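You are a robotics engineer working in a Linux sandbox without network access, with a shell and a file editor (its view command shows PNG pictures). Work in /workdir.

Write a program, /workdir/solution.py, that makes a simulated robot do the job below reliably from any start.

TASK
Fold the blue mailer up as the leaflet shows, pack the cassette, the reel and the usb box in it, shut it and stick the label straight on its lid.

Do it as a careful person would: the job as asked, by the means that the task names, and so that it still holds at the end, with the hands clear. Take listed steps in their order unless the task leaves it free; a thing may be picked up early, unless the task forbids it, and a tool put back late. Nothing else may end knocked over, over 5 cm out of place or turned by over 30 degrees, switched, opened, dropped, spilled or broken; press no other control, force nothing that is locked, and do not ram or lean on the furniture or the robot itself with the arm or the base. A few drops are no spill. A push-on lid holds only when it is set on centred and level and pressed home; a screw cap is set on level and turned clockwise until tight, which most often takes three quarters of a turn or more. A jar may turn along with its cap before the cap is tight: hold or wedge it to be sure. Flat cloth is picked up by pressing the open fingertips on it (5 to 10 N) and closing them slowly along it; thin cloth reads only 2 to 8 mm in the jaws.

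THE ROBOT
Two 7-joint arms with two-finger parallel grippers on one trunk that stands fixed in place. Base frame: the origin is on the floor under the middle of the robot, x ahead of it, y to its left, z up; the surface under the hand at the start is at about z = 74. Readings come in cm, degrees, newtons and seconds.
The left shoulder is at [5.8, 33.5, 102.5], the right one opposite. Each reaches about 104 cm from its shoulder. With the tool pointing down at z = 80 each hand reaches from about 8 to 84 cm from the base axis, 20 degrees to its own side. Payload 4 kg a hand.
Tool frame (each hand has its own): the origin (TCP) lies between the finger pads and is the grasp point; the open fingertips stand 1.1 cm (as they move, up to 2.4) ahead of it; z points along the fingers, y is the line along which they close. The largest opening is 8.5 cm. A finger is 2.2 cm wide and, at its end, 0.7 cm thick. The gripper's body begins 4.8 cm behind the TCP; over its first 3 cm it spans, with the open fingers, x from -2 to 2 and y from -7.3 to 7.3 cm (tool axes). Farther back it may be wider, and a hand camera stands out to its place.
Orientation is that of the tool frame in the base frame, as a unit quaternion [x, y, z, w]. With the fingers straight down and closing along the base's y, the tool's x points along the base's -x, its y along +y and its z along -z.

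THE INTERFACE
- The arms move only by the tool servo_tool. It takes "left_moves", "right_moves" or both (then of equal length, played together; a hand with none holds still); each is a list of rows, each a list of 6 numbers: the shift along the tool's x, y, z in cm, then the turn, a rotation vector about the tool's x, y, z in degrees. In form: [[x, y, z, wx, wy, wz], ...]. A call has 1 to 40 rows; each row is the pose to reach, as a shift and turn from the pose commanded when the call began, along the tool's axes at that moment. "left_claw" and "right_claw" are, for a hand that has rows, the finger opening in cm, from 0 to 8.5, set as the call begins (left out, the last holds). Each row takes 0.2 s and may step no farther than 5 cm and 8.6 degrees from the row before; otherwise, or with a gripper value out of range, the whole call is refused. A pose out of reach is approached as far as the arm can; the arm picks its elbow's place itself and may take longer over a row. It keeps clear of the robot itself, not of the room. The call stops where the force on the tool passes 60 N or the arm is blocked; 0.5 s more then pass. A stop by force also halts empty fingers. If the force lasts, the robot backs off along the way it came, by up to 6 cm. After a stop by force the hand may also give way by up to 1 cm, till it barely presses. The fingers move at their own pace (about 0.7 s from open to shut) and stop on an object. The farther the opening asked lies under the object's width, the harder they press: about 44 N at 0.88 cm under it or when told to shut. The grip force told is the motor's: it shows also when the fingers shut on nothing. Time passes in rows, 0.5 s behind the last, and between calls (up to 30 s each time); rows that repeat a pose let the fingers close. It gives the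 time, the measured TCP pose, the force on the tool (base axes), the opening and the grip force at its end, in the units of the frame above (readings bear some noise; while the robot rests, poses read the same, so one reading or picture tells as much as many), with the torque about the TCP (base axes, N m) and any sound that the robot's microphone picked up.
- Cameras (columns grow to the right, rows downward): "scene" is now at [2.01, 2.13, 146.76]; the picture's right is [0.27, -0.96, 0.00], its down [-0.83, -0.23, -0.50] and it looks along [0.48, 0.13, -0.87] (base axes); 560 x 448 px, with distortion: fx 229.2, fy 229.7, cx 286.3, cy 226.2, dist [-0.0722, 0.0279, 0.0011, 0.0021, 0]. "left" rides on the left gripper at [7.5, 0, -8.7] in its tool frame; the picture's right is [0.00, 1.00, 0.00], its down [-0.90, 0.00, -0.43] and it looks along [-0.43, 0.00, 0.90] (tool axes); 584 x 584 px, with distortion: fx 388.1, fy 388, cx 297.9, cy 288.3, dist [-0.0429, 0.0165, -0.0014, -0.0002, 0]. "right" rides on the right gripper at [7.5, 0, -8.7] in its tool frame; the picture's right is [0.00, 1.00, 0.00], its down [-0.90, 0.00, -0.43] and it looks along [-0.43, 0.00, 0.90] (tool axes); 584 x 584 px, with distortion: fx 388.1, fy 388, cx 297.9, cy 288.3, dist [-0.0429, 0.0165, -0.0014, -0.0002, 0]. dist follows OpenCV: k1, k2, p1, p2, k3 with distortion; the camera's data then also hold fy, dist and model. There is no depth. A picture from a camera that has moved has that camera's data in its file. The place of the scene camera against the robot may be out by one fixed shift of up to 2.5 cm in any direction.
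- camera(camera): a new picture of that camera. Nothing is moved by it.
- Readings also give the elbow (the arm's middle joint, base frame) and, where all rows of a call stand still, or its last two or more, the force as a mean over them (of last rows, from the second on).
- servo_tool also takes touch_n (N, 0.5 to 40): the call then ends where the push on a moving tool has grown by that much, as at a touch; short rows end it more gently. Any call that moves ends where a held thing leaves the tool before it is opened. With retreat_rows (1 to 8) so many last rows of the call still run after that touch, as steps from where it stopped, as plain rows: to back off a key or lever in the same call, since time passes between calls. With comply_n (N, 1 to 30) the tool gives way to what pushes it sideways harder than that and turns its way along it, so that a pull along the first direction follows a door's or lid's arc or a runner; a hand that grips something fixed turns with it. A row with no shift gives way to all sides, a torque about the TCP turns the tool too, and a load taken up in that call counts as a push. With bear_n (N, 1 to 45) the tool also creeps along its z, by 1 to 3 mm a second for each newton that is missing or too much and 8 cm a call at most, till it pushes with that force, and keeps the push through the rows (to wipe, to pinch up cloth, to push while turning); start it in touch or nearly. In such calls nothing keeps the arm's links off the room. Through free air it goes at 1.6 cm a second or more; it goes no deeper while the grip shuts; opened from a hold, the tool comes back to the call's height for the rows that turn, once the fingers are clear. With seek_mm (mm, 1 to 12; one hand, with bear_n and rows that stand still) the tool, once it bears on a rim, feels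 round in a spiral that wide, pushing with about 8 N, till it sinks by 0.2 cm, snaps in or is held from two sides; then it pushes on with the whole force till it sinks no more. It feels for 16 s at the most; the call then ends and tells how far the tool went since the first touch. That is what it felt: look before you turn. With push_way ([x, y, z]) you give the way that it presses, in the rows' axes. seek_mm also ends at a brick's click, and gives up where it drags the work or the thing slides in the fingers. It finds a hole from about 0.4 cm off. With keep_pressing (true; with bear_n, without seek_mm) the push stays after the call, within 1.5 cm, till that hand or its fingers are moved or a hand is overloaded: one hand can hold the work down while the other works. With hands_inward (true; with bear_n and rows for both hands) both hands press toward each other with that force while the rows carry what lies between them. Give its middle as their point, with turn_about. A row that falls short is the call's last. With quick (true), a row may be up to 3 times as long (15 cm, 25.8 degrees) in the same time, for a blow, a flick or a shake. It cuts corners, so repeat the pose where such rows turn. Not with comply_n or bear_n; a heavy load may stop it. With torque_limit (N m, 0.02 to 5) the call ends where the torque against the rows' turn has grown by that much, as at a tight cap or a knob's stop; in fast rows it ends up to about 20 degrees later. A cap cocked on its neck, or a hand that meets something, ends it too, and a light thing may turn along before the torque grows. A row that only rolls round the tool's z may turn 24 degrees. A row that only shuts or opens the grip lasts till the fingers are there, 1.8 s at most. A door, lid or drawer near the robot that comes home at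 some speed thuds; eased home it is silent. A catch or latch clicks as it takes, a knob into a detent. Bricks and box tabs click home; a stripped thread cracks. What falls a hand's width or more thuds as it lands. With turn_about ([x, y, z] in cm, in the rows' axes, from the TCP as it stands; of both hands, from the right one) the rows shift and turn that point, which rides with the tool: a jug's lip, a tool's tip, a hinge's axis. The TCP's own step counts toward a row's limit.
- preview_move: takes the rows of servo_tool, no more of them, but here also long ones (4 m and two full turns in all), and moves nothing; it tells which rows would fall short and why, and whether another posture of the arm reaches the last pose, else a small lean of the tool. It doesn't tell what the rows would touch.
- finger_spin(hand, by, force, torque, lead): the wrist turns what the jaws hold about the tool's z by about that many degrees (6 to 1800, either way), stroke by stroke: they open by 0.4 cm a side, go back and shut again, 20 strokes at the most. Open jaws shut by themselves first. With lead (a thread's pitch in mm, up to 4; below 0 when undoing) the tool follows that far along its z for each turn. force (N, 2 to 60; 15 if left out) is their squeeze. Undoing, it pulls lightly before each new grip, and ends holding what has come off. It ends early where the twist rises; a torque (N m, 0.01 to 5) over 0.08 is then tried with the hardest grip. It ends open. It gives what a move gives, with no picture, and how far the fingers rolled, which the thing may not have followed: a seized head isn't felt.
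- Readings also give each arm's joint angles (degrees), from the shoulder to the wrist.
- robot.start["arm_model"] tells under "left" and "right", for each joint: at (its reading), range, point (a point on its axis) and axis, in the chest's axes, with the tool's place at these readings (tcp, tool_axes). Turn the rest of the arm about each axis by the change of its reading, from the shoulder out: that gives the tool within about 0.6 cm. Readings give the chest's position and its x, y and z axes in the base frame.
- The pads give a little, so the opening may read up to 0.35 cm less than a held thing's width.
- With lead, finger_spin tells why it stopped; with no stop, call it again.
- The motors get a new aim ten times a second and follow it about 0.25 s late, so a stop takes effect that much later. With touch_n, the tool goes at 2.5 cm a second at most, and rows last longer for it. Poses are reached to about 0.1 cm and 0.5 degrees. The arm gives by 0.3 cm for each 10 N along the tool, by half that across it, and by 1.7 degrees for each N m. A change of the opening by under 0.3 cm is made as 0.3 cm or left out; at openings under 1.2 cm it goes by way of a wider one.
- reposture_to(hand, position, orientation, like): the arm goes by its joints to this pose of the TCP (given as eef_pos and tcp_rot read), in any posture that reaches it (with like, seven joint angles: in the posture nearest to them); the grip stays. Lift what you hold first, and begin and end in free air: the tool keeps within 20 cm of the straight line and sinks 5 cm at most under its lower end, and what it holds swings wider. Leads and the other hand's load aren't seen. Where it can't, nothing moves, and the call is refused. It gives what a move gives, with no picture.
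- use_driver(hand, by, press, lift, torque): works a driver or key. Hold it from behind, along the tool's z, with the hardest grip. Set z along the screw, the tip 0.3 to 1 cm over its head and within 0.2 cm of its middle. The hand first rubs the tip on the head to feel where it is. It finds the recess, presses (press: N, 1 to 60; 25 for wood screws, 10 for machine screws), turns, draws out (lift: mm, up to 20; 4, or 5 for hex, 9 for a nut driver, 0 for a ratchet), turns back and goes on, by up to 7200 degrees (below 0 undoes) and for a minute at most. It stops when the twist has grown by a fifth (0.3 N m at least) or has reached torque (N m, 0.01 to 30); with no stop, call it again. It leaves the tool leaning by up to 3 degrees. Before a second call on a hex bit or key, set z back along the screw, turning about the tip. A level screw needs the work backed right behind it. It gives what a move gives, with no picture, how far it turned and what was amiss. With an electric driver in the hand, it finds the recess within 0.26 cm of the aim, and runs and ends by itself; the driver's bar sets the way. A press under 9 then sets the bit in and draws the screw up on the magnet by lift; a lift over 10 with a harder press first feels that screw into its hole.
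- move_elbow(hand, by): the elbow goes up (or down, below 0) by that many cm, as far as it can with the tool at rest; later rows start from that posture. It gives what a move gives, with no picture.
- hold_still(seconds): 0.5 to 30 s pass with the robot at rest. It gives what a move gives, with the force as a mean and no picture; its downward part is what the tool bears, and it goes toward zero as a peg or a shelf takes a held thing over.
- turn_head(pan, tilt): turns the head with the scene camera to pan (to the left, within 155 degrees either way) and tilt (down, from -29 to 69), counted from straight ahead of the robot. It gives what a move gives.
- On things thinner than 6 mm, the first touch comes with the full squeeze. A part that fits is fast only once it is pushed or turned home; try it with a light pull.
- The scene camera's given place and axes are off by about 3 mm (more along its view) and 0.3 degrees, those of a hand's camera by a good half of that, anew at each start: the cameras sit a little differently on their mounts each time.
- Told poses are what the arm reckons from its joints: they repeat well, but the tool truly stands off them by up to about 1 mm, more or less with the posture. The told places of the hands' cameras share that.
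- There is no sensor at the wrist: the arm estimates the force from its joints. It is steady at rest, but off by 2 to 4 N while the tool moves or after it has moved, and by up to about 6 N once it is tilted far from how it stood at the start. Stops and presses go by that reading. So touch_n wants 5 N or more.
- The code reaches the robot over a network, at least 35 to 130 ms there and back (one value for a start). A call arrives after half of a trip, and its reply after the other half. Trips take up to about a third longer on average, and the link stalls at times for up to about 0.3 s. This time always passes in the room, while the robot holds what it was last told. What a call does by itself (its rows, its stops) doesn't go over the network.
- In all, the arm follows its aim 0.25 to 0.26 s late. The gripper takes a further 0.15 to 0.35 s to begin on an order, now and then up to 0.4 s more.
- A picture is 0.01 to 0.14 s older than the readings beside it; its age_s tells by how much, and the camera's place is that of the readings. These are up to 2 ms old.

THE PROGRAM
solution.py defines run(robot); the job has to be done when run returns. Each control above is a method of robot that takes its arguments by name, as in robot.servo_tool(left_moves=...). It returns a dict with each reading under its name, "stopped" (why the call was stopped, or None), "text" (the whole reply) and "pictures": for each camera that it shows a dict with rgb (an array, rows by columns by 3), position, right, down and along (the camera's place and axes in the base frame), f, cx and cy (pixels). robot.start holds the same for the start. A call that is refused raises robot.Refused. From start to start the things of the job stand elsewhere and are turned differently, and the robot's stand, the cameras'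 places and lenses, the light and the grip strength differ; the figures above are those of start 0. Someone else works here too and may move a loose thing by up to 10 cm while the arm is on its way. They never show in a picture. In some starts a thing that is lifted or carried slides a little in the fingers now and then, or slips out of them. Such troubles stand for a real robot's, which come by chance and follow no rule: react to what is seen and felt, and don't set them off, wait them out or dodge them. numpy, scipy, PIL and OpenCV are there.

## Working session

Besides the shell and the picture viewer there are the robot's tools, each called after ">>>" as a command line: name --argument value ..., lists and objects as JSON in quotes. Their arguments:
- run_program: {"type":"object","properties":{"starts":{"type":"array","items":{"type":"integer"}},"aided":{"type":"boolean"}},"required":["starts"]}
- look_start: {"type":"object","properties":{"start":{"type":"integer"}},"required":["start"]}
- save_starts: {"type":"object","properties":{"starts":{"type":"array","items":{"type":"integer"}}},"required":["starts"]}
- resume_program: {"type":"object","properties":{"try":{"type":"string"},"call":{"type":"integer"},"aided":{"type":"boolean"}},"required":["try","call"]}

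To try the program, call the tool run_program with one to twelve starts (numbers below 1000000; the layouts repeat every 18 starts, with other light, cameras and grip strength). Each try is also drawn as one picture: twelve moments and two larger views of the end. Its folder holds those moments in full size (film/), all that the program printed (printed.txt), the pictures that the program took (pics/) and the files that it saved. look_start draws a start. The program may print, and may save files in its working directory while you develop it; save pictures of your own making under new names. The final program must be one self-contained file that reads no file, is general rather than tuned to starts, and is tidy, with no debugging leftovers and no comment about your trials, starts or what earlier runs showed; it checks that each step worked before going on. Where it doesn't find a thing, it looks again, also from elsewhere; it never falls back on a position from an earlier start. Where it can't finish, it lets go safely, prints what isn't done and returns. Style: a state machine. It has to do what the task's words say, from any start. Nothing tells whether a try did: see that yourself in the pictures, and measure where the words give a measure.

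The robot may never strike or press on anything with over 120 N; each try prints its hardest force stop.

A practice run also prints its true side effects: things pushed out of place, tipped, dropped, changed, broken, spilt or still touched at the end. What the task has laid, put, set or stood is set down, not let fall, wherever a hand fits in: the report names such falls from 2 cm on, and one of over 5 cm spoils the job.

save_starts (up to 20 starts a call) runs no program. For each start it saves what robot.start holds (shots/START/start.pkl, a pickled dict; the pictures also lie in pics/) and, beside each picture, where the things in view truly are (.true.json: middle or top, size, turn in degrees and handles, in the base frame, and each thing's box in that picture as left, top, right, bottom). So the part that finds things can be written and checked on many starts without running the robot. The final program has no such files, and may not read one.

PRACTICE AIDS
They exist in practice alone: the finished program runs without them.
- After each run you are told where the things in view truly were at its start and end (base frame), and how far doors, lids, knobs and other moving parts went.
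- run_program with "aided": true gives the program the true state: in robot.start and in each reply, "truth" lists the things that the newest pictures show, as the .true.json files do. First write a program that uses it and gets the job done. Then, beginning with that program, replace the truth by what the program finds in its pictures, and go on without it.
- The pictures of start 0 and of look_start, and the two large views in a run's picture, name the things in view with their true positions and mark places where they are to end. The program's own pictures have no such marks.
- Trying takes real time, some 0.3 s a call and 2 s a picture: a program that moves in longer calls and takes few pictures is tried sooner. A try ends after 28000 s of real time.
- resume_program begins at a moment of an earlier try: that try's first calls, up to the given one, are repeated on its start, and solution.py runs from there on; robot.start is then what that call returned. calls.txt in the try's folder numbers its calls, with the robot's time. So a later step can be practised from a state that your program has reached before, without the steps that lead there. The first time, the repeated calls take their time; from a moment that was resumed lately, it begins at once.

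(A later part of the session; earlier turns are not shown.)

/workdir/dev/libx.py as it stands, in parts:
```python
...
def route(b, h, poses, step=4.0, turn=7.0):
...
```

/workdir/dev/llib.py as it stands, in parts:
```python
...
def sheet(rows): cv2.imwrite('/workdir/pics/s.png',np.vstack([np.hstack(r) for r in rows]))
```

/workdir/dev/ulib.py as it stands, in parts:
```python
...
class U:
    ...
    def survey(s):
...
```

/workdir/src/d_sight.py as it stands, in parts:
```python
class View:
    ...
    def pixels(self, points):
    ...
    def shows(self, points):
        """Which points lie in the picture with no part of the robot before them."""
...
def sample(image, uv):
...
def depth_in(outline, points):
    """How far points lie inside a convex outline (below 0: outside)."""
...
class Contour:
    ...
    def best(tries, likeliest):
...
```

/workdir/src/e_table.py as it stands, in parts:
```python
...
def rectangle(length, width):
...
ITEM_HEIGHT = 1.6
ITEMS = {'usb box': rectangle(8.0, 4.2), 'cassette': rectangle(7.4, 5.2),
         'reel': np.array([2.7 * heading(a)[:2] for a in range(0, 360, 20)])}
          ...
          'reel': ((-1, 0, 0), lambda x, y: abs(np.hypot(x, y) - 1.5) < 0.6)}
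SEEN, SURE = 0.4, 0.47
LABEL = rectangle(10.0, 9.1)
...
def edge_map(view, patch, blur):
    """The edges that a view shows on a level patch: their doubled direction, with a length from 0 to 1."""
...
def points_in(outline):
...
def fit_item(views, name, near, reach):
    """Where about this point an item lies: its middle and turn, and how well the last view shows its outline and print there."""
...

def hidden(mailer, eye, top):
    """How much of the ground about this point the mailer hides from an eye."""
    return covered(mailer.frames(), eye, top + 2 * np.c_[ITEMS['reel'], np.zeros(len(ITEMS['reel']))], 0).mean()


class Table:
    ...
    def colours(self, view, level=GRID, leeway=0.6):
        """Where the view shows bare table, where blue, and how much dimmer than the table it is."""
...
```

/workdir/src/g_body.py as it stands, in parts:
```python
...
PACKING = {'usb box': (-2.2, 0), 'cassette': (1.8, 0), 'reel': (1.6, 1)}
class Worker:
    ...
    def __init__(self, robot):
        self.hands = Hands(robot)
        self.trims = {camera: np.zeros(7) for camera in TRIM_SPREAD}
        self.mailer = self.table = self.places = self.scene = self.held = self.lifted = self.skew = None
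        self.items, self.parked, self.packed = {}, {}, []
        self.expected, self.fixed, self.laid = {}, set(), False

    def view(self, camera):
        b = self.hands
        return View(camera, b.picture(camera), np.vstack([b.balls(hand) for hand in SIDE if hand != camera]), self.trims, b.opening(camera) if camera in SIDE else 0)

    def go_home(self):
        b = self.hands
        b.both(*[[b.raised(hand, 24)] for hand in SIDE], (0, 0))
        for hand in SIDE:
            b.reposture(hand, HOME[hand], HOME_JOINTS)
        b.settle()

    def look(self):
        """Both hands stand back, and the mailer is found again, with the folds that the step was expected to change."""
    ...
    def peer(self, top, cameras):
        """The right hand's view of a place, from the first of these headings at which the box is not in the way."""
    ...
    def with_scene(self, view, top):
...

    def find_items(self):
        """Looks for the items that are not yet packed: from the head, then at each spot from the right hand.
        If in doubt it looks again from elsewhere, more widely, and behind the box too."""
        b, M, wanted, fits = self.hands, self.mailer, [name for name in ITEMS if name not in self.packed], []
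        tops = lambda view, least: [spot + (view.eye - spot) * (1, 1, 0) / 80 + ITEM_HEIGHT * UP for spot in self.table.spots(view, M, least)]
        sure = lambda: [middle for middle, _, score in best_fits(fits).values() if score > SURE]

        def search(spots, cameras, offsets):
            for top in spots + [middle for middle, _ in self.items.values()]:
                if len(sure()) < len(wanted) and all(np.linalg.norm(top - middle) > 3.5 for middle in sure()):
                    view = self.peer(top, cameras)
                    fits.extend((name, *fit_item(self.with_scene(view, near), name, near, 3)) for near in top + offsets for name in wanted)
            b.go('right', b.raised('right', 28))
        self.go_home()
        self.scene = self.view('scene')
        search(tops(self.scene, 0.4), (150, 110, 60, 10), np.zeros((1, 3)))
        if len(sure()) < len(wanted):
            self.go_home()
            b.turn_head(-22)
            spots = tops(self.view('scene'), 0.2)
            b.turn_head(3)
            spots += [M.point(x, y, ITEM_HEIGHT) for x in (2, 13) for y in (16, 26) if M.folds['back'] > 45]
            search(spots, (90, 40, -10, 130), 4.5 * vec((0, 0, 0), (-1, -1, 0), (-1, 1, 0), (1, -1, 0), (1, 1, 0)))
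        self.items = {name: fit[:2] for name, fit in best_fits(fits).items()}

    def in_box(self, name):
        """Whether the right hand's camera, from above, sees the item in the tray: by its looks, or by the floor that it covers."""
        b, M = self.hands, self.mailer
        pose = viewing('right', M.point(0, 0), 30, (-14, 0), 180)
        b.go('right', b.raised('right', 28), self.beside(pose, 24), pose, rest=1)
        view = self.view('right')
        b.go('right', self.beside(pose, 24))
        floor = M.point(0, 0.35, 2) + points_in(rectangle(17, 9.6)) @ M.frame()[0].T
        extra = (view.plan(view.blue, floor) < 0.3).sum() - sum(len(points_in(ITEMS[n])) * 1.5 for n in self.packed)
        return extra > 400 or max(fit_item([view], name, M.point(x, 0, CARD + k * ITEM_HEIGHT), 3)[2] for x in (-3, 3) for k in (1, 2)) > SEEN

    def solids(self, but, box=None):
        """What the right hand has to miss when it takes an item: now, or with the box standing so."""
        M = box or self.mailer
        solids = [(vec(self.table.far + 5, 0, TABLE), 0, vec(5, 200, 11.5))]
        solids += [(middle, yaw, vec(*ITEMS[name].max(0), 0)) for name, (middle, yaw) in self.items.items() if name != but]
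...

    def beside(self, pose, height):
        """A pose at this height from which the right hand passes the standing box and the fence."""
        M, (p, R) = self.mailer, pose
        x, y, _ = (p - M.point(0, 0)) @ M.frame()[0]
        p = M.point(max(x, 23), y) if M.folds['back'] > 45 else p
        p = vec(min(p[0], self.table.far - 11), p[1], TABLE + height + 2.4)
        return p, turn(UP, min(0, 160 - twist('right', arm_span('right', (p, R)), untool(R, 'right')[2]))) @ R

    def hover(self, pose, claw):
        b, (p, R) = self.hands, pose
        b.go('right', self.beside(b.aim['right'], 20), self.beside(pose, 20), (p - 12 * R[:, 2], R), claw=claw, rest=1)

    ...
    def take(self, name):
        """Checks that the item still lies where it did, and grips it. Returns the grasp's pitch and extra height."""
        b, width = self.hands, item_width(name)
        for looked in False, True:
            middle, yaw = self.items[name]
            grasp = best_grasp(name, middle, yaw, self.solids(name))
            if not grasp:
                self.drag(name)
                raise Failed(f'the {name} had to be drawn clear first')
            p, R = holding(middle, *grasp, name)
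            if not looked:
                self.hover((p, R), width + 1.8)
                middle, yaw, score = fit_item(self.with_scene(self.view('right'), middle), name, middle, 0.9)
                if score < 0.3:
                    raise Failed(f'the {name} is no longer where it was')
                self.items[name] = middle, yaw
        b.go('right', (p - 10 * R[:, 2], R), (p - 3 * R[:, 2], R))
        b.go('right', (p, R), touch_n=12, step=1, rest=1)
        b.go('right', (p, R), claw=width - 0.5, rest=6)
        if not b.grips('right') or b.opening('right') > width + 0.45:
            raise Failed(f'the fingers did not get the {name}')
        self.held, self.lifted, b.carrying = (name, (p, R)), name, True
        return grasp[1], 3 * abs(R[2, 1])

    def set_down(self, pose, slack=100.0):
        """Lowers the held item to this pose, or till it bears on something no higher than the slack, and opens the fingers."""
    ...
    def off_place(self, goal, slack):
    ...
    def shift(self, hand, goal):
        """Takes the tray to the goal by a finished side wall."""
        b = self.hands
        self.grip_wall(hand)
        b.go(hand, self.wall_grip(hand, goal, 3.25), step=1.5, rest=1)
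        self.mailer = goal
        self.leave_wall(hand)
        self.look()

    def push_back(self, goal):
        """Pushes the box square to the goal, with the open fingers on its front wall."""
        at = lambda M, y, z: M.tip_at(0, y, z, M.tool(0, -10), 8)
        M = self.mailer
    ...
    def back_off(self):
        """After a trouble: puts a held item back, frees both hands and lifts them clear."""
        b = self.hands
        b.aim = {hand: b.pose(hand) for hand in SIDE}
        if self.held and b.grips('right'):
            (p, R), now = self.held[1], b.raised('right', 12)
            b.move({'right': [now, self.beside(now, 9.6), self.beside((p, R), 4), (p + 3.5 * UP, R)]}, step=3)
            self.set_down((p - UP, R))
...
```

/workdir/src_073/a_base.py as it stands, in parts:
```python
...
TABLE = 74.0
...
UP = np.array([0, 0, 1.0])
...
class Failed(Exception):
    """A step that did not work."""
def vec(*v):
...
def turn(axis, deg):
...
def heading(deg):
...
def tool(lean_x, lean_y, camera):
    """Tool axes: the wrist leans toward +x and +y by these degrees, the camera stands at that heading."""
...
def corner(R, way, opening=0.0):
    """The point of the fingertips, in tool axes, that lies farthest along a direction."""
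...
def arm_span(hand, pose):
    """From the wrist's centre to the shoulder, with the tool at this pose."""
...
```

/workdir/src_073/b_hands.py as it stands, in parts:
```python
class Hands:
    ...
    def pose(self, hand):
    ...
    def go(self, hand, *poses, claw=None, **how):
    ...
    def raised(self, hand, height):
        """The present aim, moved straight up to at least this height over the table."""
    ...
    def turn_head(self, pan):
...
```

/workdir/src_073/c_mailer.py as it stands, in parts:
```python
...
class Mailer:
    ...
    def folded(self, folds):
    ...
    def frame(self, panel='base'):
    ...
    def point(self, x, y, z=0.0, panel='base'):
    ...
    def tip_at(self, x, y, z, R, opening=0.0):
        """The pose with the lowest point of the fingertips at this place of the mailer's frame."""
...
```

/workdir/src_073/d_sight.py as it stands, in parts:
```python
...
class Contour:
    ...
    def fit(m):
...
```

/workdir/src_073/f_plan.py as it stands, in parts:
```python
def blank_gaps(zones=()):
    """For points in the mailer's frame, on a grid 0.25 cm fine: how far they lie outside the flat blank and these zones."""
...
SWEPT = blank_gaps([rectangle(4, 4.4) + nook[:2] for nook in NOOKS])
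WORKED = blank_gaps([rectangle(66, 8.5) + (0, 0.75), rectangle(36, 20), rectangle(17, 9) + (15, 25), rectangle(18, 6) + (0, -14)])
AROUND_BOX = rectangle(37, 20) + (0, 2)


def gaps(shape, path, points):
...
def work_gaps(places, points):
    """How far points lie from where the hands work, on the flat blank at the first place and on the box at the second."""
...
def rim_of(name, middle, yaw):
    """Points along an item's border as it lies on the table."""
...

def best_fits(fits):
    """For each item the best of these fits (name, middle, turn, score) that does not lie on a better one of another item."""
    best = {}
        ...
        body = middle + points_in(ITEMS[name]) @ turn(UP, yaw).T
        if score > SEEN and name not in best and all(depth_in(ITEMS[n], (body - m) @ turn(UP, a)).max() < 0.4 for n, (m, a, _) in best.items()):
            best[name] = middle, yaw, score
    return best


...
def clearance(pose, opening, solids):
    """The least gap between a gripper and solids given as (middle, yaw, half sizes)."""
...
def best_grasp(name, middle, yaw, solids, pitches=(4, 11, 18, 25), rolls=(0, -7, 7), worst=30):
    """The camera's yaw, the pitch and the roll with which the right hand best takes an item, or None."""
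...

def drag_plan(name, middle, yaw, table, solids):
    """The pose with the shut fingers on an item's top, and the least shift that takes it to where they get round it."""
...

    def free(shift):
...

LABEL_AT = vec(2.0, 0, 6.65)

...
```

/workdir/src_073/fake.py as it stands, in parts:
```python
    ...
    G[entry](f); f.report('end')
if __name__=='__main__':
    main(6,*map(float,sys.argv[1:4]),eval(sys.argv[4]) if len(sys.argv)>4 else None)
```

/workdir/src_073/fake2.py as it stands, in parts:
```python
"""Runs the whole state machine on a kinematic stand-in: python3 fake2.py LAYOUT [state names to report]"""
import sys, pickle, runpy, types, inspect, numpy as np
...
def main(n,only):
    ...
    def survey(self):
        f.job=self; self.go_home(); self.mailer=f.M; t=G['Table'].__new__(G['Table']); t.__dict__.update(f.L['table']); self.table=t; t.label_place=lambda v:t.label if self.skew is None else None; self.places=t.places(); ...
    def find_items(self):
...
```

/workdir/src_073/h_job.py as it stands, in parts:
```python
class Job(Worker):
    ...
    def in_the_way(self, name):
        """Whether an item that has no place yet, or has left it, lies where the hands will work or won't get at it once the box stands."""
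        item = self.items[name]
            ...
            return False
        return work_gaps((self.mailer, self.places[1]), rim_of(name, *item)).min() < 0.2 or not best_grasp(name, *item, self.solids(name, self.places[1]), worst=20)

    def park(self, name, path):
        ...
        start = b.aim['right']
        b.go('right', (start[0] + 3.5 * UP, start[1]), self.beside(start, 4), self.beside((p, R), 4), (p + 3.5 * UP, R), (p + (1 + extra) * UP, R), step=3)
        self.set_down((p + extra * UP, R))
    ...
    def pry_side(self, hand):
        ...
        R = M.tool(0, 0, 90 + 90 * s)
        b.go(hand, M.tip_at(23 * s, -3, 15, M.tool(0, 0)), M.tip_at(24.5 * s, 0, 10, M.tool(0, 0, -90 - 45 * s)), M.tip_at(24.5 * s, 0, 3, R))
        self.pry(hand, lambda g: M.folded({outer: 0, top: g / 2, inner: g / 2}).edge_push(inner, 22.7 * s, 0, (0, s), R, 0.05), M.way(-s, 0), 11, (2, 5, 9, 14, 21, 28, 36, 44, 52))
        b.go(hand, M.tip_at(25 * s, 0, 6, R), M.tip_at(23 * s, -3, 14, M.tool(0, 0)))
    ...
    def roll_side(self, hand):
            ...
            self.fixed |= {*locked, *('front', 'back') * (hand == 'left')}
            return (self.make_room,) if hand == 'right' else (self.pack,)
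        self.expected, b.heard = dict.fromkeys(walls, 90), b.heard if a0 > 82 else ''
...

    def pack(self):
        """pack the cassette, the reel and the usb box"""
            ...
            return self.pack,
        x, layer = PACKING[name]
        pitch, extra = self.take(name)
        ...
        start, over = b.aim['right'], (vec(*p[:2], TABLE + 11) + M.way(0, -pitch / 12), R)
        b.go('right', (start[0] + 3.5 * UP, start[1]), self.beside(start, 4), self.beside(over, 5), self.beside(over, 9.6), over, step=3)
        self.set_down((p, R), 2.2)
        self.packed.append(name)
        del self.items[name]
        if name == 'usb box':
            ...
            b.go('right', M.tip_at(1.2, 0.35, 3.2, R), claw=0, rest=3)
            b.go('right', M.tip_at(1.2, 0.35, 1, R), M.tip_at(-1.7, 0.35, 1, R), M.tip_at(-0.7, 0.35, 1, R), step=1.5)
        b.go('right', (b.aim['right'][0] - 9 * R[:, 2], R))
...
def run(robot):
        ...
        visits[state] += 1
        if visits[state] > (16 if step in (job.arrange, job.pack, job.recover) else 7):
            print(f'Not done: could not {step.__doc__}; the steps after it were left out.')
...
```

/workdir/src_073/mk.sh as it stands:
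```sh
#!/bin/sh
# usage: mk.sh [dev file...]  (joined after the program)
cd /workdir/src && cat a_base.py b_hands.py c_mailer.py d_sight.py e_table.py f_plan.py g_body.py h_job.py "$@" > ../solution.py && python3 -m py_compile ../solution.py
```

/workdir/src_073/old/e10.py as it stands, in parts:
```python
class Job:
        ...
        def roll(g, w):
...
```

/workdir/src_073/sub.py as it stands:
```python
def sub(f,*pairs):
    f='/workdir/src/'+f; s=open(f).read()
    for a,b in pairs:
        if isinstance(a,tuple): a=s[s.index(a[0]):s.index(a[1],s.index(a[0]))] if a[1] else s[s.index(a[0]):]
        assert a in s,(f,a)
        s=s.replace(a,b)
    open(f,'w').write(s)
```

View /workdir/pics/s.png

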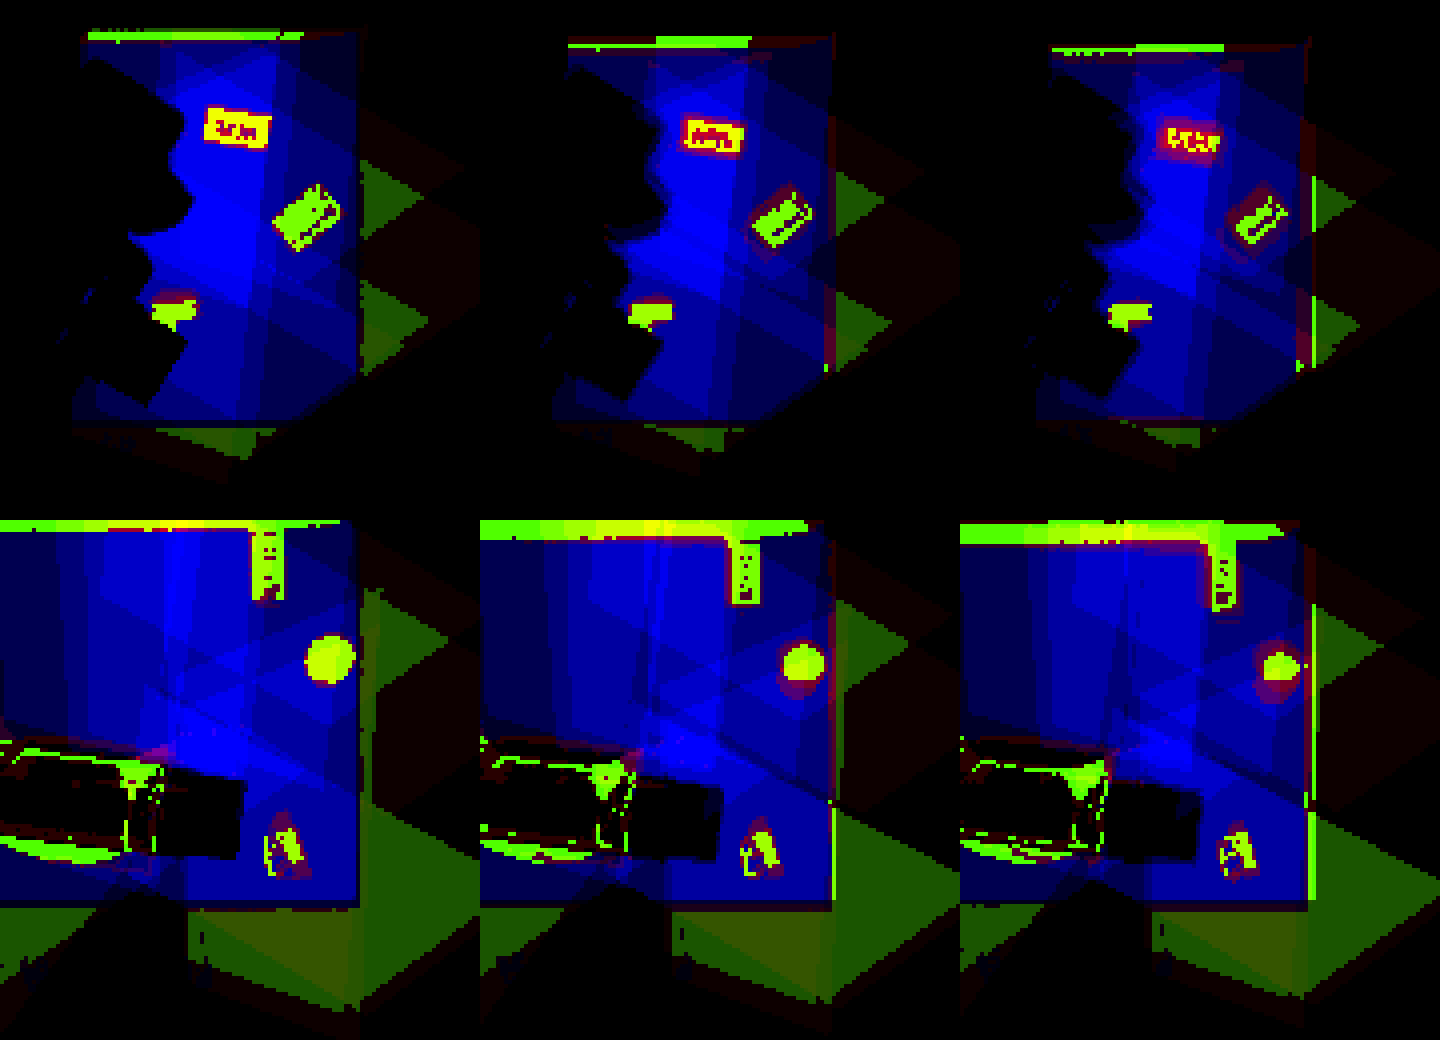

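```bash
cd /workdir; cat > /tmp/st.py <<'P'
exec(open('/workdir/dev/ulib.py').read())
def fit_standing(views, name, near):
    """Where about this point of the table an item best stands on an edge: its foot, the heading of its faces and a score."""
    span, steps = np.arange(-14, 14, 0.1), np.arange(-5, 5, 0.25)
    maps = [edge_map(view, np.stack(np.meshgrid(span, span, [0.0]), -1)[:, :, 0] + near, 2.0) for view in views]
    places, fits = np.stack(np.meshgrid(steps, steps, [0.0]), -1).reshape(-1, 1, 3), []
    for outline in ITEMS[name], ITEMS[name][:, ::-1]:
        for yaw in range(0, 180, 8):
            corners = vec(*[(t * ITEM_HEIGHT, u, v - outline.min(0)[1]) for u, v in outline for t in (-0.5, 0.5)]) @ turn(UP, yaw).T
            score = 0
            for view, edges in zip(views, maps):
                eye = view.eye - near
                shadow = lambda points: (eye + (points - eye) * eye[2] / (eye[2] - points[..., 2:]))[..., :2]
                ring = corners[cv2.convexHull(shadow(corners).astype(np.float32), returnPoints=False)[:, 0]]
                sides = np.linspace(ring, np.roll(ring, -1, 0), 2 + 30 // len(ring))
                dx, dy = np.diff(shadow(sides), axis=0).reshape(-1, 2).T
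                size = np.hypot(dx, dy) + 1e-6
                e = sample(edges, (shadow(places + (sides[1:] + sides[:-1]).reshape(-1, 3) / 2) + 14) / 0.1)
                score += np.maximum(e[..., 0] * (dy * dy - dx * dx) - e[..., 1] * 2 * dx * dy, 0) @ (1 / size) / size.sum()
            fits.append((near + places[score.argmax(), 0], yaw, score.max() / len(views), corners))
    return max(fits, key=lambda fit: fit[2])
rows=[]
if __name__=='__main__':
  for run,ns,spots in (('073_start212',(65,68,70,73,83,86,88,91),[(45,-16),(57,-31),(68,-23),(40,-30)]),('073_start223',(220,222,224,226,228,238,240,242,244,246,249,251,253),[(44,-29),(67,-34),(79,-27),(52,-22)])):
    u=U(run).survey(); t=u.table
    views=[u(n) for n in ns]; row=[]
    for k,sp in enumerate(spots):
        near=vec(*sp,TABLE); vs=[v for v in views if v.shows(near+2*np.c_[ITEMS['reel'],np.full(18,1.0)]).all()]
        for name in ITEMS:
            if not vs: continue
            t0=time.time(); foot,yaw,score,c=fit_standing(vs,name,near); fl=max(fit_item([v],name,near+1.6*UP,3)[2] for v in vs)
            print(run,sp,[v.name[:3] for v in vs],name,foot.round(1),yaw,'%.2f flat %.2f  %.1fs'%(score,fl,time.time()-t0))
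            if k==0 and name==('reel' if '212' in run else 'cassette'):
                for v in (vs*4)[:4]:
                    im=v.rgb[...,::-1].astype(np.uint8).copy(); cv2.polylines(im,[cv2.convexHull(v.pixels(foot+c).round().astype(np.int32))],True,(0,0,255))
                    row.append(cv2.resize(cv2.getRectSubPix(im,(160,160),tuple(map(float,v.pixels(foot+2*UP)))),None,fx=2,fy=2))
    rows.append(row)
  sheet(rows)
P
python3 /tmp/st.py
```

```text
073_start212 (45, -16) ['070', '073', '083', '091'] usb box [ 47.8 -12.8  74. ] 0 0.29 flat 0.26  0.8s
073_start212 (45, -16) ['070', '073', '083', '091'] cassette [ 47.8 -14.   74. ] 0 0.24 flat 0.17  0.9s
073_start212 (45, -16) ['070', '073', '083', '091'] reel [ 47.5 -14.5  74. ] 8 0.45 flat 0.11  0.7s
073_start212 (57, -31) ['068'] usb box [ 57.2 -31.2  74. ] 40 0.44 flat 0.29  0.2s
073_start212 (57, -31) ['068'] cassette [ 57.2 -32.2  74. ] 40 0.39 flat 0.58  0.2s
073_start212 (57, -31) ['068'] reel [ 58.  -32.2  74. ] 40 0.59 flat 0.14  0.2s
073_start212 (68, -23) ['065', '068', '088', '091'] usb box [ 69.2 -22.5  74. ] 168 0.36 flat 0.64  0.8s
073_start212 (68, -23) ['065', '068', '088', '091'] cassette [ 68.5 -22.   74. ] 168 0.31 flat 0.40  0.8s
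073_start212 (68, -23) ['065', '068', '088', '091'] reel [ 68.8 -20.2  74. ] 168 0.26 flat 0.18  0.6s
073_start223 (44, -29) ['224', '228', '238', '253'] usb box [ 44.5 -27.5  74. ] 104 0.44 flat 0.41  0.8s
073_start223 (44, -29) ['224', '228', '238', '253'] cassette [ 45.  -27.8  74. ] 104 0.49 flat 0.42  0.8s
073_start223 (44, -29) ['224', '228', '238', '253'] reel [ 44.5 -27.2  74. ] 104 0.40 flat 0.25  0.6s
073_start223 (67, -34) ['220'] usb box [ 67.5 -33.5  74. ] 176 0.34 flat 0.22  0.2s
073_start223 (67, -34) ['220'] cassette [ 67.8 -33.2  74. ] 136 0.25 flat 0.22  0.2s
073_start223 (67, -34) ['220'] reel [ 67.5 -33.8  74. ] 152 0.36 flat 0.57  0.2s
073_start223 (79, -27) ['222', '242'] usb box [ 80. -27.  74.] 88 0.31 flat 0.64  0.4s
073_start223 (79, -27) ['222', '242'] cassette [ 79.8 -25.8  74. ] 88 0.33 flat 0.48  0.4s
073_start223 (79, -27) ['222', '242'] reel [ 79.  -25.8  74. ] 96 0.38 flat 0.22  0.3s
073_start223 (52, -22) ['224', '228', '238'] usb box [ 48.2 -22.5  74. ] 80 0.28 flat -0.09  0.6s
073_start223 (52, -22) ['224', '228', '238'] cassette [ 47.8 -22.5  74. ] 80 0.27 flat -0.11  0.6s
073_start223 (52, -22) ['224', '228', '238'] reel [ 47.5 -24.2  74. ] 80 0.26 flat -0.34  0.5s
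```

View /workdir/pics/s.png

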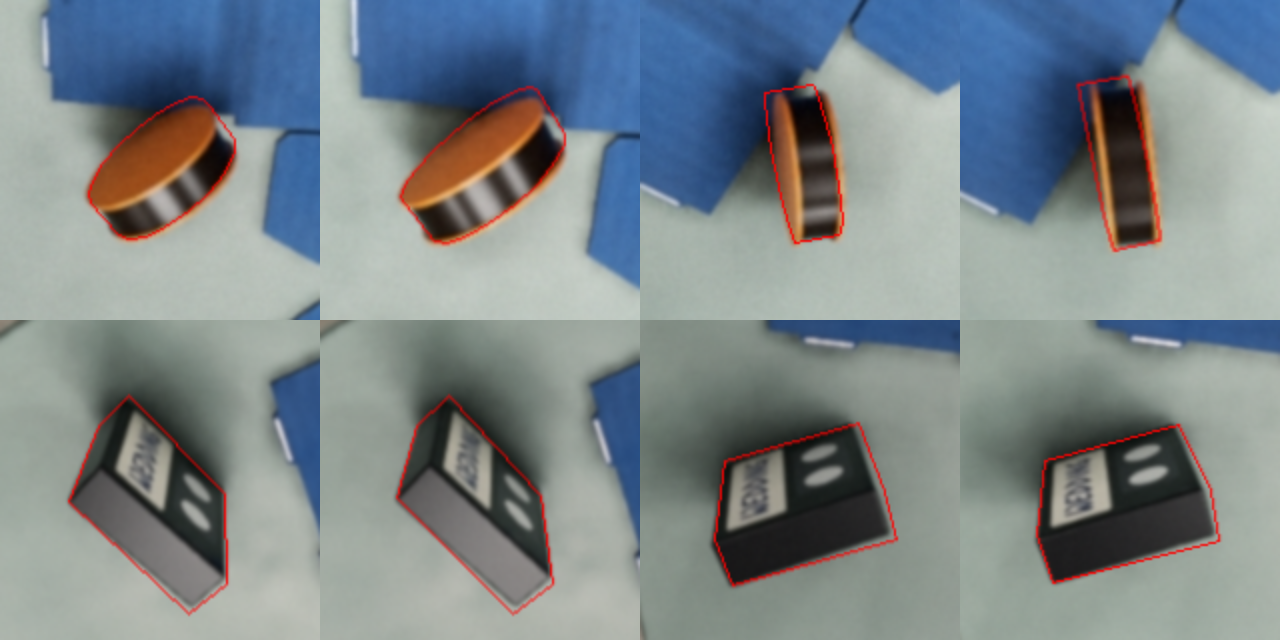

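```bash
cd /workdir/src; cat > /tmp/e.py <<'P'
from sub import sub
sub('e_table.py',
 ('SEEN, SURE = 0.4, 0.47','SEEN, SURE, STANDING = 0.4, 0.47, 0.36'),
 ('''def hidden(mailer, eye, top):''','''def fit_standing(views, name, near):
    """Where about this point of the table an item best stands on an edge: its foot, the heading of its faces and a score."""
    span, steps = np.arange(-14, 14, 0.1), np.arange(-5, 5, 0.25)
    maps = [edge_map(view, np.stack(np.meshgrid(span, span, [0.0]), -1)[:, :, 0] + near, 2.0) for view in views]
    places, fits = np.stack(np.meshgrid(steps, steps, [0.0]), -1).reshape(-1, 1, 3), []
    for outline in ITEMS[name], ITEMS[name][:, ::-1]:
        body = vec(*[(side * ITEM_HEIGHT / 2, u, v - outline[:, 1].min()) for u, v in outline for side in (-1, 1)])
        for yaw in range(0, 180, 8):
            corners, score = body @ turn(UP, yaw).T, 0
            for view, edges in zip(views, maps):
                eye = view.eye - near
                cast = lambda points: (eye + (points - eye) * eye[2] / (eye[2] - points[..., 2:]))[..., :2]
                ring = corners[cv2.convexHull(cast(corners).astype(np.float32), returnPoints=False)[:, 0]]
                sides = np.linspace(ring, np.roll(ring, -1, 0), 2 + 30 // len(ring))
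                dx, dy = np.diff(cast(sides), axis=0).reshape(-1, 2).T
                size = np.hypot(dx, dy) + 1e-6
                e = sample(edges, (cast(places + (sides[1:] + sides[:-1]).reshape(-1, 3) / 2) + 14) / 0.1)
                score += np.maximum(e[..., 0] * (dy * dy - dx * dx) - e[..., 1] * 2 * dx * dy, 0) @ (1 / size) / size.sum()
            fits.append((near + places[score.argmax(), 0], yaw, score.max() / len(views)))
    return max(fits, key=lambda fit: fit[2])


def hidden(mailer, eye, top):'''))
sub('f_plan.py',
 ('''WORKED = blank_gaps([rectangle(66, 8.5) + (0, 0.75), ''','''WORKED = blank_gaps([rectangle(66, 9) + (0, -1.5), '''),
 ('''AROUND_BOX = rectangle(37, 20) + (0, 2)
''','''AROUND_BOX = rectangle(37, 20) + (0, 2)
WALL_END = rectangle(7, 5.2) + (25.7, 0)
'''),
 (('''def drag_plan(''','''LABEL_AT = '''),'''def room_at(points, table, solids):
    """How far the least well placed of these points lies from the table's edges and from the solids on it."""
    inside = lambda at, angle, half: depth_in(rectangle(*2 * half[:2]), (points[:, :2] - at[:2]) @ turn(UP, angle)[:2, :2]).max()
    return min(*(points[:, :2].min(0) - (table.near, table.right)), *[-inside(*solid) for solid in solids if solid[0][2] < TABLE + 2])


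def pointing(points, solids):
    """The right hand's poses with the shut fingertips at these points, leaning as little as its reach and the solids allow."""
    fault = lambda pose: 10 * max(0, 1.5 - clearance(pose, 0, solids)) + max(0, np.linalg.norm(arm_span('right', pose)) - 70) + 5 * pose[1][2, 2]
    axes = [tool(-x, -y, camera) for x in (0, 15, 30) for y in (-15, 0, 15, 30) for camera in (90, 120, 150)]
    return min(([(p - R @ corner(R, -UP), R) for p in points] for R in axes), key=lambda poses: sum(map(fault, poses)))


def drag_shift(name, middle, yaw, table, solids):
    """The least shift that takes an item to where the fingers get round it."""
    for shift in (far * heading(a) for far in (3, 5, 7, 10) for a in (180, 210, 150, 240, 120, 270, 90, 315, 45, 0)):
        way = np.vstack([rim_of(name, middle + k * shift, yaw) for k in (0.3, 0.6, 1)])
        if room_at(way, table, solids) > 0 and best_grasp(name, middle + 0.7 * shift, yaw, solids, worst=15):
            return shift
    raise Failed(f'the {name} lies out of the fingers\\' reach')


'''))
sub('g_body.py',
 ('''self.held = self.lifted = self.skew = None''','''self.held = self.lifted = self.skew = self.alarm = None'''),
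 ('''    def go_home(self):''','''    def check(self, fine, alarm):
        """Stops a step at a look that shows something amiss. If the search that follows changes nothing, the next try goes by touch."""
        self.alarm = None if fine or self.alarm == alarm else alarm
        if self.alarm:
            raise Failed(alarm)

    def go_home(self):'''),
 (('''    def find_items(self):''','''    def in_box(self'''),'''    def find_items(self):
        """Looks for the items that are not yet packed: from the head, then at each spot from the right hand.
        If in doubt it looks again from elsewhere, more widely, behind the box too, and for an item that stands on an edge."""
        b, M, wanted, fits, views = self.hands, self.mailer, [name for name in ITEMS if name not in self.packed], [], []
        tops = lambda view, least: [spot + (view.eye - spot) * (1, 1, 0) / 80 + ITEM_HEIGHT * UP for spot in self.table.spots(view, M, least)]
        sure = lambda: {name: middle for name, (middle, _, score) in best_fits(fits).items() if score > SURE}
        doubtful = lambda top: len(sure()) < len(wanted) and all(np.linalg.norm(top - middle) > 3.5 for middle in sure().values())
        wide = 4.5 * vec((0, 0, 0), (-1, -1, 0), (-1, 1, 0), (1, -1, 0), (1, 1, 0))

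        def search(spots, cameras, offsets):
            for top in filter(doubtful, spots):
                views.append(self.peer(top, cameras))
                fits.extend((name, *fit_item(self.with_scene(views[-1], near), name, near, 3)) for near in top + offsets for name in wanted)
            b.go('right', b.raised('right', 28))
        self.go_home()
        self.scene, before = self.view('scene'), [middle for middle, _ in self.items.values()]
        search(tops(self.scene, 0.4) + before, (150, 110, 60, 10), wide[:1])
        if len(sure()) < len(wanted):
            self.go_home()
            b.turn_head(-22)
            spots = tops(self.view('scene'), 0.2)
            b.turn_head(3)
            behind = [M.point(x, y, ITEM_HEIGHT) for x in (2, 13) for y in (16, 26) if M.folds['back'] > 45]
            search(spots + behind + before, (90, 40, -10, 130), wide)
            fallen = self.topple(filter(doubtful, spots), views, [name for name in wanted if name not in sure()])
            if fallen is not None:
                fits[:] = [fit for fit in fits if fit[3] > SURE or np.linalg.norm(fit[1] - fallen) > 10]
                self.go_home()
                self.scene = self.view('scene')
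                search([fallen], (150, 110, 60, 10), wide)
        self.items = {name: fit[:2] for name, fit in best_fits(fits).items()}

    def topple(self, spots, views, names):
        """If the views show one of these items standing on an edge at one of the spots, tips it over. Returns about where it then lies."""
        b, stands = self.hands, []
        solids = [solid for solid in self.solids(None) if all(solid[0] is not self.items.get(name, [None])[0] for name in names)]
        for top in spots:
            showing = [view for view in views if view.shows(top + 3 * vec((1, 1, 1), (1, -1, 1), (-1, 0, 1))).all() and not hidden(self.mailer, view.eye, top)]
            stands += [fit_standing(showing, name, top - ITEM_HEIGHT * UP) for name in names if showing]
        foot, yaw, score = max(stands, key=lambda fit: fit[2], default=(None, 0, 0))
        if score < STANDING:
            return None
        way = max(heading(yaw), -heading(yaw), key=lambda way: room_at(foot + np.outer((4, 8), way), self.table, solids))
        start, end = pointing([foot + k * way + 3 * UP for k in (-5, 2.5)], solids)
        self.hover(start, 0)
        b.go('right', start, touch_n=12)
        b.go('right', end, (end[0] - 12 * end[1][:, 2], end[1]), step=1.2)
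        return foot + 4.5 * way + ITEM_HEIGHT * UP

'''),
 ('''    def beside(self, pose, height):
        """A pose at this height from which the right hand passes the standing box and the fence."""''',
  '''    def beside(self, pose, height, least=23.0):
        """A pose at this height from which the right hand passes the fence, and the standing box at least so far from its middle."""'''),
 ('M.point(max(x, 23), y)','M.point(max(x, least), y)'),
 ('''    def hover(self''','''    def route(self, start, end, first, *then):
        """The poses, at these heights, by which a held item passes the box: clear of it, yet as far from the table's edge as may be."""
        solids, passes = self.solids(None), (18, 20.5, 23, 25.5, 28)
        routes = [[self.beside(start, first, x0), self.beside((start[0], R), first, x0), *[self.beside(end, height, x1) for height in then]]
                  for x0 in passes for x1 in passes for R in (start[1], end[1])]
        grazing = lambda route: sum(max(0, 0.8 - clearance(row, 5.4, solids)) for row in self.hands.rows('right', route, 3))
        return min(routes, key=lambda route: 10 * grazing(route) - route[0][0][1] - route[-1][0][1])

    def hover(self'''),
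 ('''        b = self.hands
        (p, R), shift = drag_plan(name, *self.items[name], self.table, self.solids(name))
''','''        b, solids = self.hands, self.solids(name)
        shift = drag_shift(name, *self.items[name], self.table, solids)
        (p, R), = pointing([self.items[name][0]], solids)
'''),
 ('''        """Checks that the item still lies where it did, and grips it. Returns the grasp's pitch and extra height."""''',
  '''        """Grips an item, looking twice on the way down whether it still lies where it did. Returns the grasp's pitch and extra height."""'''),
 ('''        b.go('right', (p - 10 * R[:, 2], R), (p - 3 * R[:, 2], R))
''','''        b.go('right', (p - 10 * R[:, 2], R), (p - 3 * R[:, 2], R), rest=1)
        now, _, score = fit_item([self.view('right')], name, middle, 0.9)
        self.check(score > 0.25 and np.linalg.norm(now - middle) < 0.6, f'the {name} has moved from under the fingers')
'''),
 ('''[now, self.beside(now, 9.6), self.beside((p, R), 4), (p + 3.5 * UP, R)]''','''[now, *self.route(now, (p, R), 9.6, 4), (p + 3.5 * UP, R)]'''))
sub('h_job.py',
 (('''        """Whether an item that has no place yet''','''        return work_gaps(('''),'''        """Whether an item lies where the hands will work, or won't get at it once the box stands. One in its place only has to leave the side wall's end free."""
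        item, (R, t) = self.items[name], self.mailer.frame()
        if name in self.parked and np.linalg.norm(item[0] - self.parked[name]) < 2:
            return depth_in(WALL_END, (rim_of(name, *item) - t[:2]) @ R[:2, :2]).max() > 0
'''),
 ('''self.beside(start, 4), self.beside((p, R), 4), (p + 3.5''','''*self.route(start, (p, R), 4, 4), (p + 3.5'''),
 ('''        b.go(hand, M.tip_at(23 * s, -3, 15, M.tool(0, 0)), M.tip_at(24.5 * s, 0, 10, M.tool(0, 0, -90 - 45 * s)), M.tip_at(24.5 * s, 0, 3, R))
''','''        b.go(hand, M.tip_at(23 * s, -3, 15, M.tool(0, 0)), M.tip_at(24.5 * s, 0, 10, M.tool(0, 0, -90 - 45 * s)))
        if hand == 'right':
            b.go(hand, M.tip_at(27, 0, 3.2, R), rest=1)
            bare, blue, _ = self.table.colours(self.view(hand), M.point(25.4, 0, 1) + points_in(rectangle(3.6, 4.4)) @ M.frame()[0].T)
            self.check((bare | blue).mean() > 0.88, 'something lies at the end of the side wall')
        b.go(hand, M.tip_at(24.5 * s, 0, 3, R))
'''),
 (('''    def pack(self):''','''        x, layer = '''),'''    def pack(self, name):
        """pack the cassette, the reel and the usb box"""
        b, M = self.hands, self.mailer
        if name in self.packed:
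            todo = [name for name in PACKING if name not in self.packed]
            return (self.pack, todo[0]) if todo else (self.tuck,)
        if self.off_place(self.places[1], 4):
            self.shift('right', self.places[1].folded(M.folds))
            self.scene = None
            return self.pack, name
        if name not in self.items or not self.scene:
            self.find_items()
            if name == self.lifted and name not in self.items and self.in_box(name):
                self.packed.append(name)
            return self.pack, name
'''),
 ("else (self.pack,)","else (self.pack, next(iter(PACKING)))"),
 ('''self.beside(start, 4), self.beside(over, 5), self.beside(over, 9.6), over, step=3)
        self.set_down((p, R), 2.2)
        self.packed.append(name)
''','''*self.route(start, over, 4, 5, 9.6), over, step=3)
        self.set_down((p, R), 2.2)
'''),
 ('M.tip_at(-1.7, 0.35, 1, R)','M.tip_at(-1.55, 0.35, 1, R)'),
 ('''        self.look()
        return self.pack,
''','''        self.look()
        if not self.off_place(M, 2.5):
            self.packed.append(name)
        return self.pack, name
'''),
 ("(16 if step in (job.arrange, job.pack, job.recover) else 7)","(20 if step in (job.arrange, job.pack, job.recover) else 10)"))
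P
PYTHONPATH=. python3 /tmp/e.py && ./mk.sh; grep -n "def solids" -A9 g_body.py; grep -n "\.solids(" *.py | wc -l
```

```text
118:    def solids(self, but, box=None):
119-        """What the right hand has to miss when it takes an item: now, or with the box standing so."""
120-        M = box or self.mailer
121-        solids = [(vec(self.table.far + 5, 0, TABLE), 0, vec(5, 200, 11.5))]
122-        solids += [(middle, yaw, vec(*ITEMS[name].max(0), 0)) for name, (middle, yaw) in self.items.items() if name != but]
123-        if box or M.folds['back'] > 45:
124-            solids += [(M.point(0, 0), M.yaw, vec(9.5, 5.8, 6.7)), (M.point(0, 7, 12), M.yaw, vec(13.8, 1.5, 5.5)), (M.point(0, 8, 20), M.yaw, vec(8, 1.5, 3.5))]
125-        return solids
126-
127-    def beside(self, pose, height, least=23.0):
8
```

```bash
cd /workdir/src; cat > /tmp/e.py <<'P'
from sub import sub
sub('g_body.py',
 ('''        """Stops a step at a look that shows something amiss. If the search that follows changes nothing, the next try goes by touch."""''',
  '''        """Stops a step at a look that shows something amiss. After the search that follows, the same alarm lets it go on by touch."""'''),
 (('''    def find_items(self):''','''        for top in spots:
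            showing'''),'''    def find_items(self):
        """Looks for the items that are not yet packed: from the head, then at each spot from the right hand.
        If in doubt it looks again from elsewhere, more widely, behind the box too, and for an item that stands on an edge."""
        b, M, wanted, fits, views = self.hands, self.mailer, [name for name in ITEMS if name not in self.packed], [], []
        tops = lambda view, least: [spot + (view.eye - spot) * (1, 1, 0) / 80 + ITEM_HEIGHT * UP for spot in self.table.spots(view, M, least)]
        missing = lambda: [name for name in wanted if name not in self.items]
        doubtful = lambda top: missing() and all(np.linalg.norm(top - middle) > 3.5 for middle, _ in self.items.values())
        wide = 4.5 * vec((0, 0, 0), (-1, -1, 0), (-1, 1, 0), (1, -1, 0), (1, 1, 0))

        def search(spots, cameras, offsets):
            for top in filter(doubtful, spots):
                views.append(self.peer(top, cameras))
                fits.extend((name, *fit_item(self.with_scene(views[-1], near), name, near, 3)) for near in top + offsets for name in wanted)
                self.items = best_fits(fits, SURE)
            b.go('right', b.raised('right', 28))
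        self.go_home()
        self.scene, self.items, before = self.view('scene'), {}, [middle for middle, _ in self.items.values()]
        search(tops(self.scene, 0.4) + before, (150, 110, 60, 10), wide[:1])
        if missing():
            self.go_home()
            b.turn_head(-22)
            spots = tops(self.view('scene'), 0.2)
            b.turn_head(3)
            behind = [M.point(x, y, ITEM_HEIGHT) for x in (2, 13) for y in (16, 26) if M.folds['back'] > 45]
            search(spots + behind + before, (90, 40, -10, 130), wide)
            fallen = self.topple(filter(doubtful, spots), views, missing())
            if fallen is not None:
                fits[:] = [fit for fit in fits if fit[3] > SURE or np.linalg.norm(fit[1] - fallen) > 10]
                self.go_home()
                self.scene = self.view('scene')
                search([fallen], (150, 110, 60, 10), wide)
        self.items = best_fits(fits, SEEN)

    def topple(self, spots, views, names):
        """If the views show one of these items standing on an edge at one of the spots, tips it over. Returns about where it then lies."""
        b, solids, stands = self.hands, self.solids(None), []
'''))
sub('f_plan.py',
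 ('''def best_fits(fits):
    """For each item the best of these fits (name, middle, turn, score) that does not lie on a better one of another item."""''',
  '''def best_fits(fits, least):
    """For each item the middle and turn of the best of these fits (name, middle, turn, score) that does not lie on a better one of another item."""'''),
 ('score > SEEN and name','score > least and name'),
 ('for n, (m, a, _) in best.items()','for n, (m, a) in best.items()'),
 ('best[name] = middle, yaw, score','best[name] = middle, yaw'))
sub('fake2.py',("t.label_place=lambda","t.colours=lambda v,l:(np.ones(3,bool),np.ones(3,bool),0); t.label_place=lambda"))
P
PYTHONPATH=. python3 /tmp/e.py && ./mk.sh; cd /tmp; (time ENV=1 python3 /workdir/src/fake2.py 0,1,2,3,4,5,6,7,8 park pack pry_side > /tmp/f1.txt 2>&1 & ENV=1 python3 /workdir/src/fake2.py 9,10,11,12,13,14,15,16,17 park pack pry_side > /tmp/f2.txt 2>&1; wait) 2>&1 | grep real; cat /tmp/f1.txt /tmp/f2.txt | cut -c1-170 | head -120
```

```text
real	2m48.049s
LAYOUT 0
16 park>take:1394: r:usb box/tip+ -0.3[24.6,16.5,0.2]
19 park:1397: r:usb box/tip+ 0.4
33 park>take:1394: r:reel/tip- 0.4
67 park>take:1394: r:cassette/tip- -0.3[25.5,24.5,0.4]
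72 park:1397: r:cassette/tip+ -0.0[27.9,24.6,1.4], r:cassette/tip- 0.4
73 park>set_down:1398: r:cassette/tip+ -0.7[27.9,24.6,0.4]
449 pack>take:1694: r:usb box/tip+ -0.3[12.5,16.0,0.2]
456 pack:1698: r:usb box/tip+ 0.4
476 pack>take:1694: r:cassette/tip+ -0.3[20.5,25.0,0.0]
481 pack:1698: r:cassette/tip+ 0.4
497 pack>take:1694: r:reel/tip+ 0.0[17.0,-12.5,-0.0]
time 720
LAYOUT 1
47 park>take:1394: r:usb box/tip+ -0.3[24.5,11.1,0.2]
50 park:1397: r:usb box/tip+ 0.4, r:usb box/tip- -0.3[29.4,11.0,1.2]
51 park>set_down:1398: r:usb box/tip- -0.8[29.4,11.0,0.7]
53 park>set_down:1398: r:usb box/tip- -0.7[29.4,11.0,0.2]
69 park>take:1394: r:cassette/tip+ -0.3[29.2,-9.1,0.0]
71 park:1397: r:cassette/tip+ 0.4, r:cassette/tip- -0.4[29.1,-11.5,1.0]
72 park>set_down:1398: r:cassette/tip- -0.7[29.1,-11.5,0.0]
74 park>set_down:1398: r:cassette/tip- -0.2[29.1,-11.5,0.0]
86 park>take:1394: r:reel/tip- 0.0[24.5,23.1,-0.0]
88 park:1397: r:reel/tip+ 0.4
89 park>set_down:1398: r:reel/tip+ 0.0[27.8,23.1,0.5]
91 park>set_down:1398: r:reel/tip+ 0.1[27.8,23.1,-0.0]
467 pack>take:1694: r:usb box/tip+ -0.2[22.5,11.5,0.2]
476 pack:1698: r:usb box/tip+ 0.4
499 pack>take:1694: r:cassette/tip+ -0.2[23.0,-11.0,0.0]
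506 pack:1698: r:cassette/tip+ 0.4
523 pack>take:1694: r:reel/tip+ 0.0[20.5,23.5,-0.0]
time 744
LAYOUT 2
16 park>take:1394: r:cassette/tip- -0.3[-18.2,-18.9,0.0]
19 park:1397: r:cassette/tip+ 0.4, r:cassette/tip- -0.4[-21.1,-20.8,1.0]
20 park>set_down:1398: r:cassette/tip- -0.8[-21.1,-20.8,0.5]
22 park>set_down:1398: r:cassette/tip- -0.7[-21.1,-20.8,0.0]
33 park>take:1394: r:reel/tip- 0.3
72 park>take:1394: r:usb box/tip- -0.3[23.9,19.4,0.5]
76 park:1397: r:usb box/tip+ 0.0[23.6,16.6,1.5]
77 park>set_down:1398: r:usb box/tip+ -0.8[23.6,16.6,0.5]
454 pack>take:1694: r:usb box/tip+ -0.2[16.5,16.4,0.2]
461 pack:1698: r:usb box/tip+ 0.4
483 pack>take:1694: r:cassette/tip+ -0.2[16.0,-13.6,0.0]
491 pack:1698: r:cassette/tip+ 0.4
507 pack>take:1694: r:reel/tip+ 0.0[23.0,7.4,-0.0]
time 729
LAYOUT 3
14 park>take:1394: r:usb box/tip+ -0.3[20.7,-10.8,0.2]
19 park:1397: r:usb box/tip+ -0.4[21.5,-11.6,1.2]
21 park>set_down:1398: r:usb box/tip+ -0.8[21.5,-11.6,0.7]
22 park>set_down:1398: r:usb box/tip+ -0.6[21.5,-11.6,0.2]
46 park>take:1394: r:far/ 0.4
51 park>take:1394: r:cassette/tip- -0.3[18.6,28.0,0.0]
54 park:1397: r:cassette/tip+ 0.4
59 park>go_home:1402: r:far/ 0.2
69 park>take:1394: r:reel/tip+ 0.0[30.1,-0.9,-0.0]
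447 pack>take:1694: r:usb box/tip+ -0.2[23.5,9.5,0.2]
451 pack:1698: r:usb box/tip+ 0.4
472 pack>take:1694: r:cassette/tip- -0.3[20.5,28.5,0.0]
477 pack:1698: r:cassette/tip+ 0.4
494 pack>take:1694: r:reel/tip+ 0.0[23.5,-9.5,-0.0]
time 714
LAYOUT 4
13 park>take:1394: r:reel/tip+ 0.2
65 park>take:1394: r:usb box/tip- -0.3[18.6,23.6,0.2]
72 park:1397: r:usb box/tip+ 0.4
453 pack>take:1694: r:usb box/tip+ -0.2[26.0,8.4,0.2]
461 pack:1698: r:usb box/tip+ 0.4
486 pack>take:1694: r:cassette/tip+ -0.3[18.0,-12.5,0.0]
495 pack:1698: r:cassette/tip+ 0.4
time 734
LAYOUT 5
15 park>take:1394: r:cassette/tip- -0.3[21.9,-23.7,0.0]
19 park:1397: r:cassette/tip+ 0.4
433 pack>take:1694: r:usb box/tip+ -0.3[23.3,20.1,0.2]
438 pack:1698: r:usb box/tip+ 0.4
458 pack>take:1694: r:cassette/tip+ -0.3[24.0,-9.5,0.0]
463 pack:1698: r:cassette/tip+ 0.4
time 703
LAYOUT 6
29 park>take:1394: r:usb box/tip+ -0.3[19.5,16.1,0.2]
33 park:1397: r:usb box/tip+ 0.4, r:usb box/tip- -0.4[19.6,16.3,1.2]
34 park>set_down:1398: r:usb box/tip+ -0.8[19.6,16.3,0.7]
35 park>set_down:1398: r:usb box/tip- -0.7[19.6,16.3,0.2]
50 park>take:1394: r:cassette/tip- -0.3[14.8,28.1,0.4]
53 park:1397: r:cassette/tip- 0.4
59 park>go_home:1402: r:far/ 0.3
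67 park>take:1394: r:reel/tip+ 0.0[28.2,-3.7,-0.0]
434 pack>take:1694: r:usb box/tip+ -0.3[19.6,16.3,0.2]
440 pack:1698: r:usb box/tip+ 0.4
461 pack>take:1694: r:cassette/tip+ -0.3[28.0,27.6,0.0]
466 pack:1698: r:cassette/tip+ 0.4
482 pack>take:1694: r:reel/tip+ 0.0[27.7,-10.4,-0.0]
time 701
LAYOUT 7
42 park>take:1394: r:far/ 0.3
47 park>take:1394: r:usb box/tip- -0.3[18.3,27.2,0.3]
50 park:1397: r:usb box/tip+ 0.4
69 park>take:1394: r:cassette/tip+ -0.3[27.1,-4.1,0.0]
72 park:1397: r:cassette/tip+ -0.4[28.2,-10.5,1.0]
73 park>set_down:1398: r:cassette/tip+ -0.5[28.2,-10.5,0.0]
75 park>set_down:1398: r:cassette/tip+ -0.7[28.2,-10.5,0.0]
448 pack>take:1694: r:usb box/tip- -0.3[22.0,33.0,0.3]
454 pack:1698: r:usb box/tip+ 0.4
475 pack>take:1694: r:cassette/tip+ -0.2[24.0,-4.5,0.0]
480 pack:1698: r:cassette/tip+ 0.4
496 pack>take:1694: r:reel/tip+ 0.2
time 718
LAYOUT 8
15 park>take:1394: r:usb box/tip- -0.3[-4.1,31.2,0.4]
18 park:1397: r:usb box/tip+ 0.4
33 park>take:1394: r:cassette/tip+ -0.3[20.2,12.9,0.0]
36 park:1397: r:cassette/tip+ 0.4
73 park>take:1394: r:reel/tip+ 0.0[0.3,18.3,0.3]
456 pack>take:1694: r:usb box/tip+ -0.2[19.0,16.4,0.2]
463 pack:1698: r:usb box/tip+ 0.4
483 pack>take:1694: r:cassette/tip+ -0.3[22.0,7.4,0.0]
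487 pack:1698: r:cassette/tip+ 0.4
504 pack>take:1694: r:reel/tip- 0.0[14.0,-14.6,-0.0]
```

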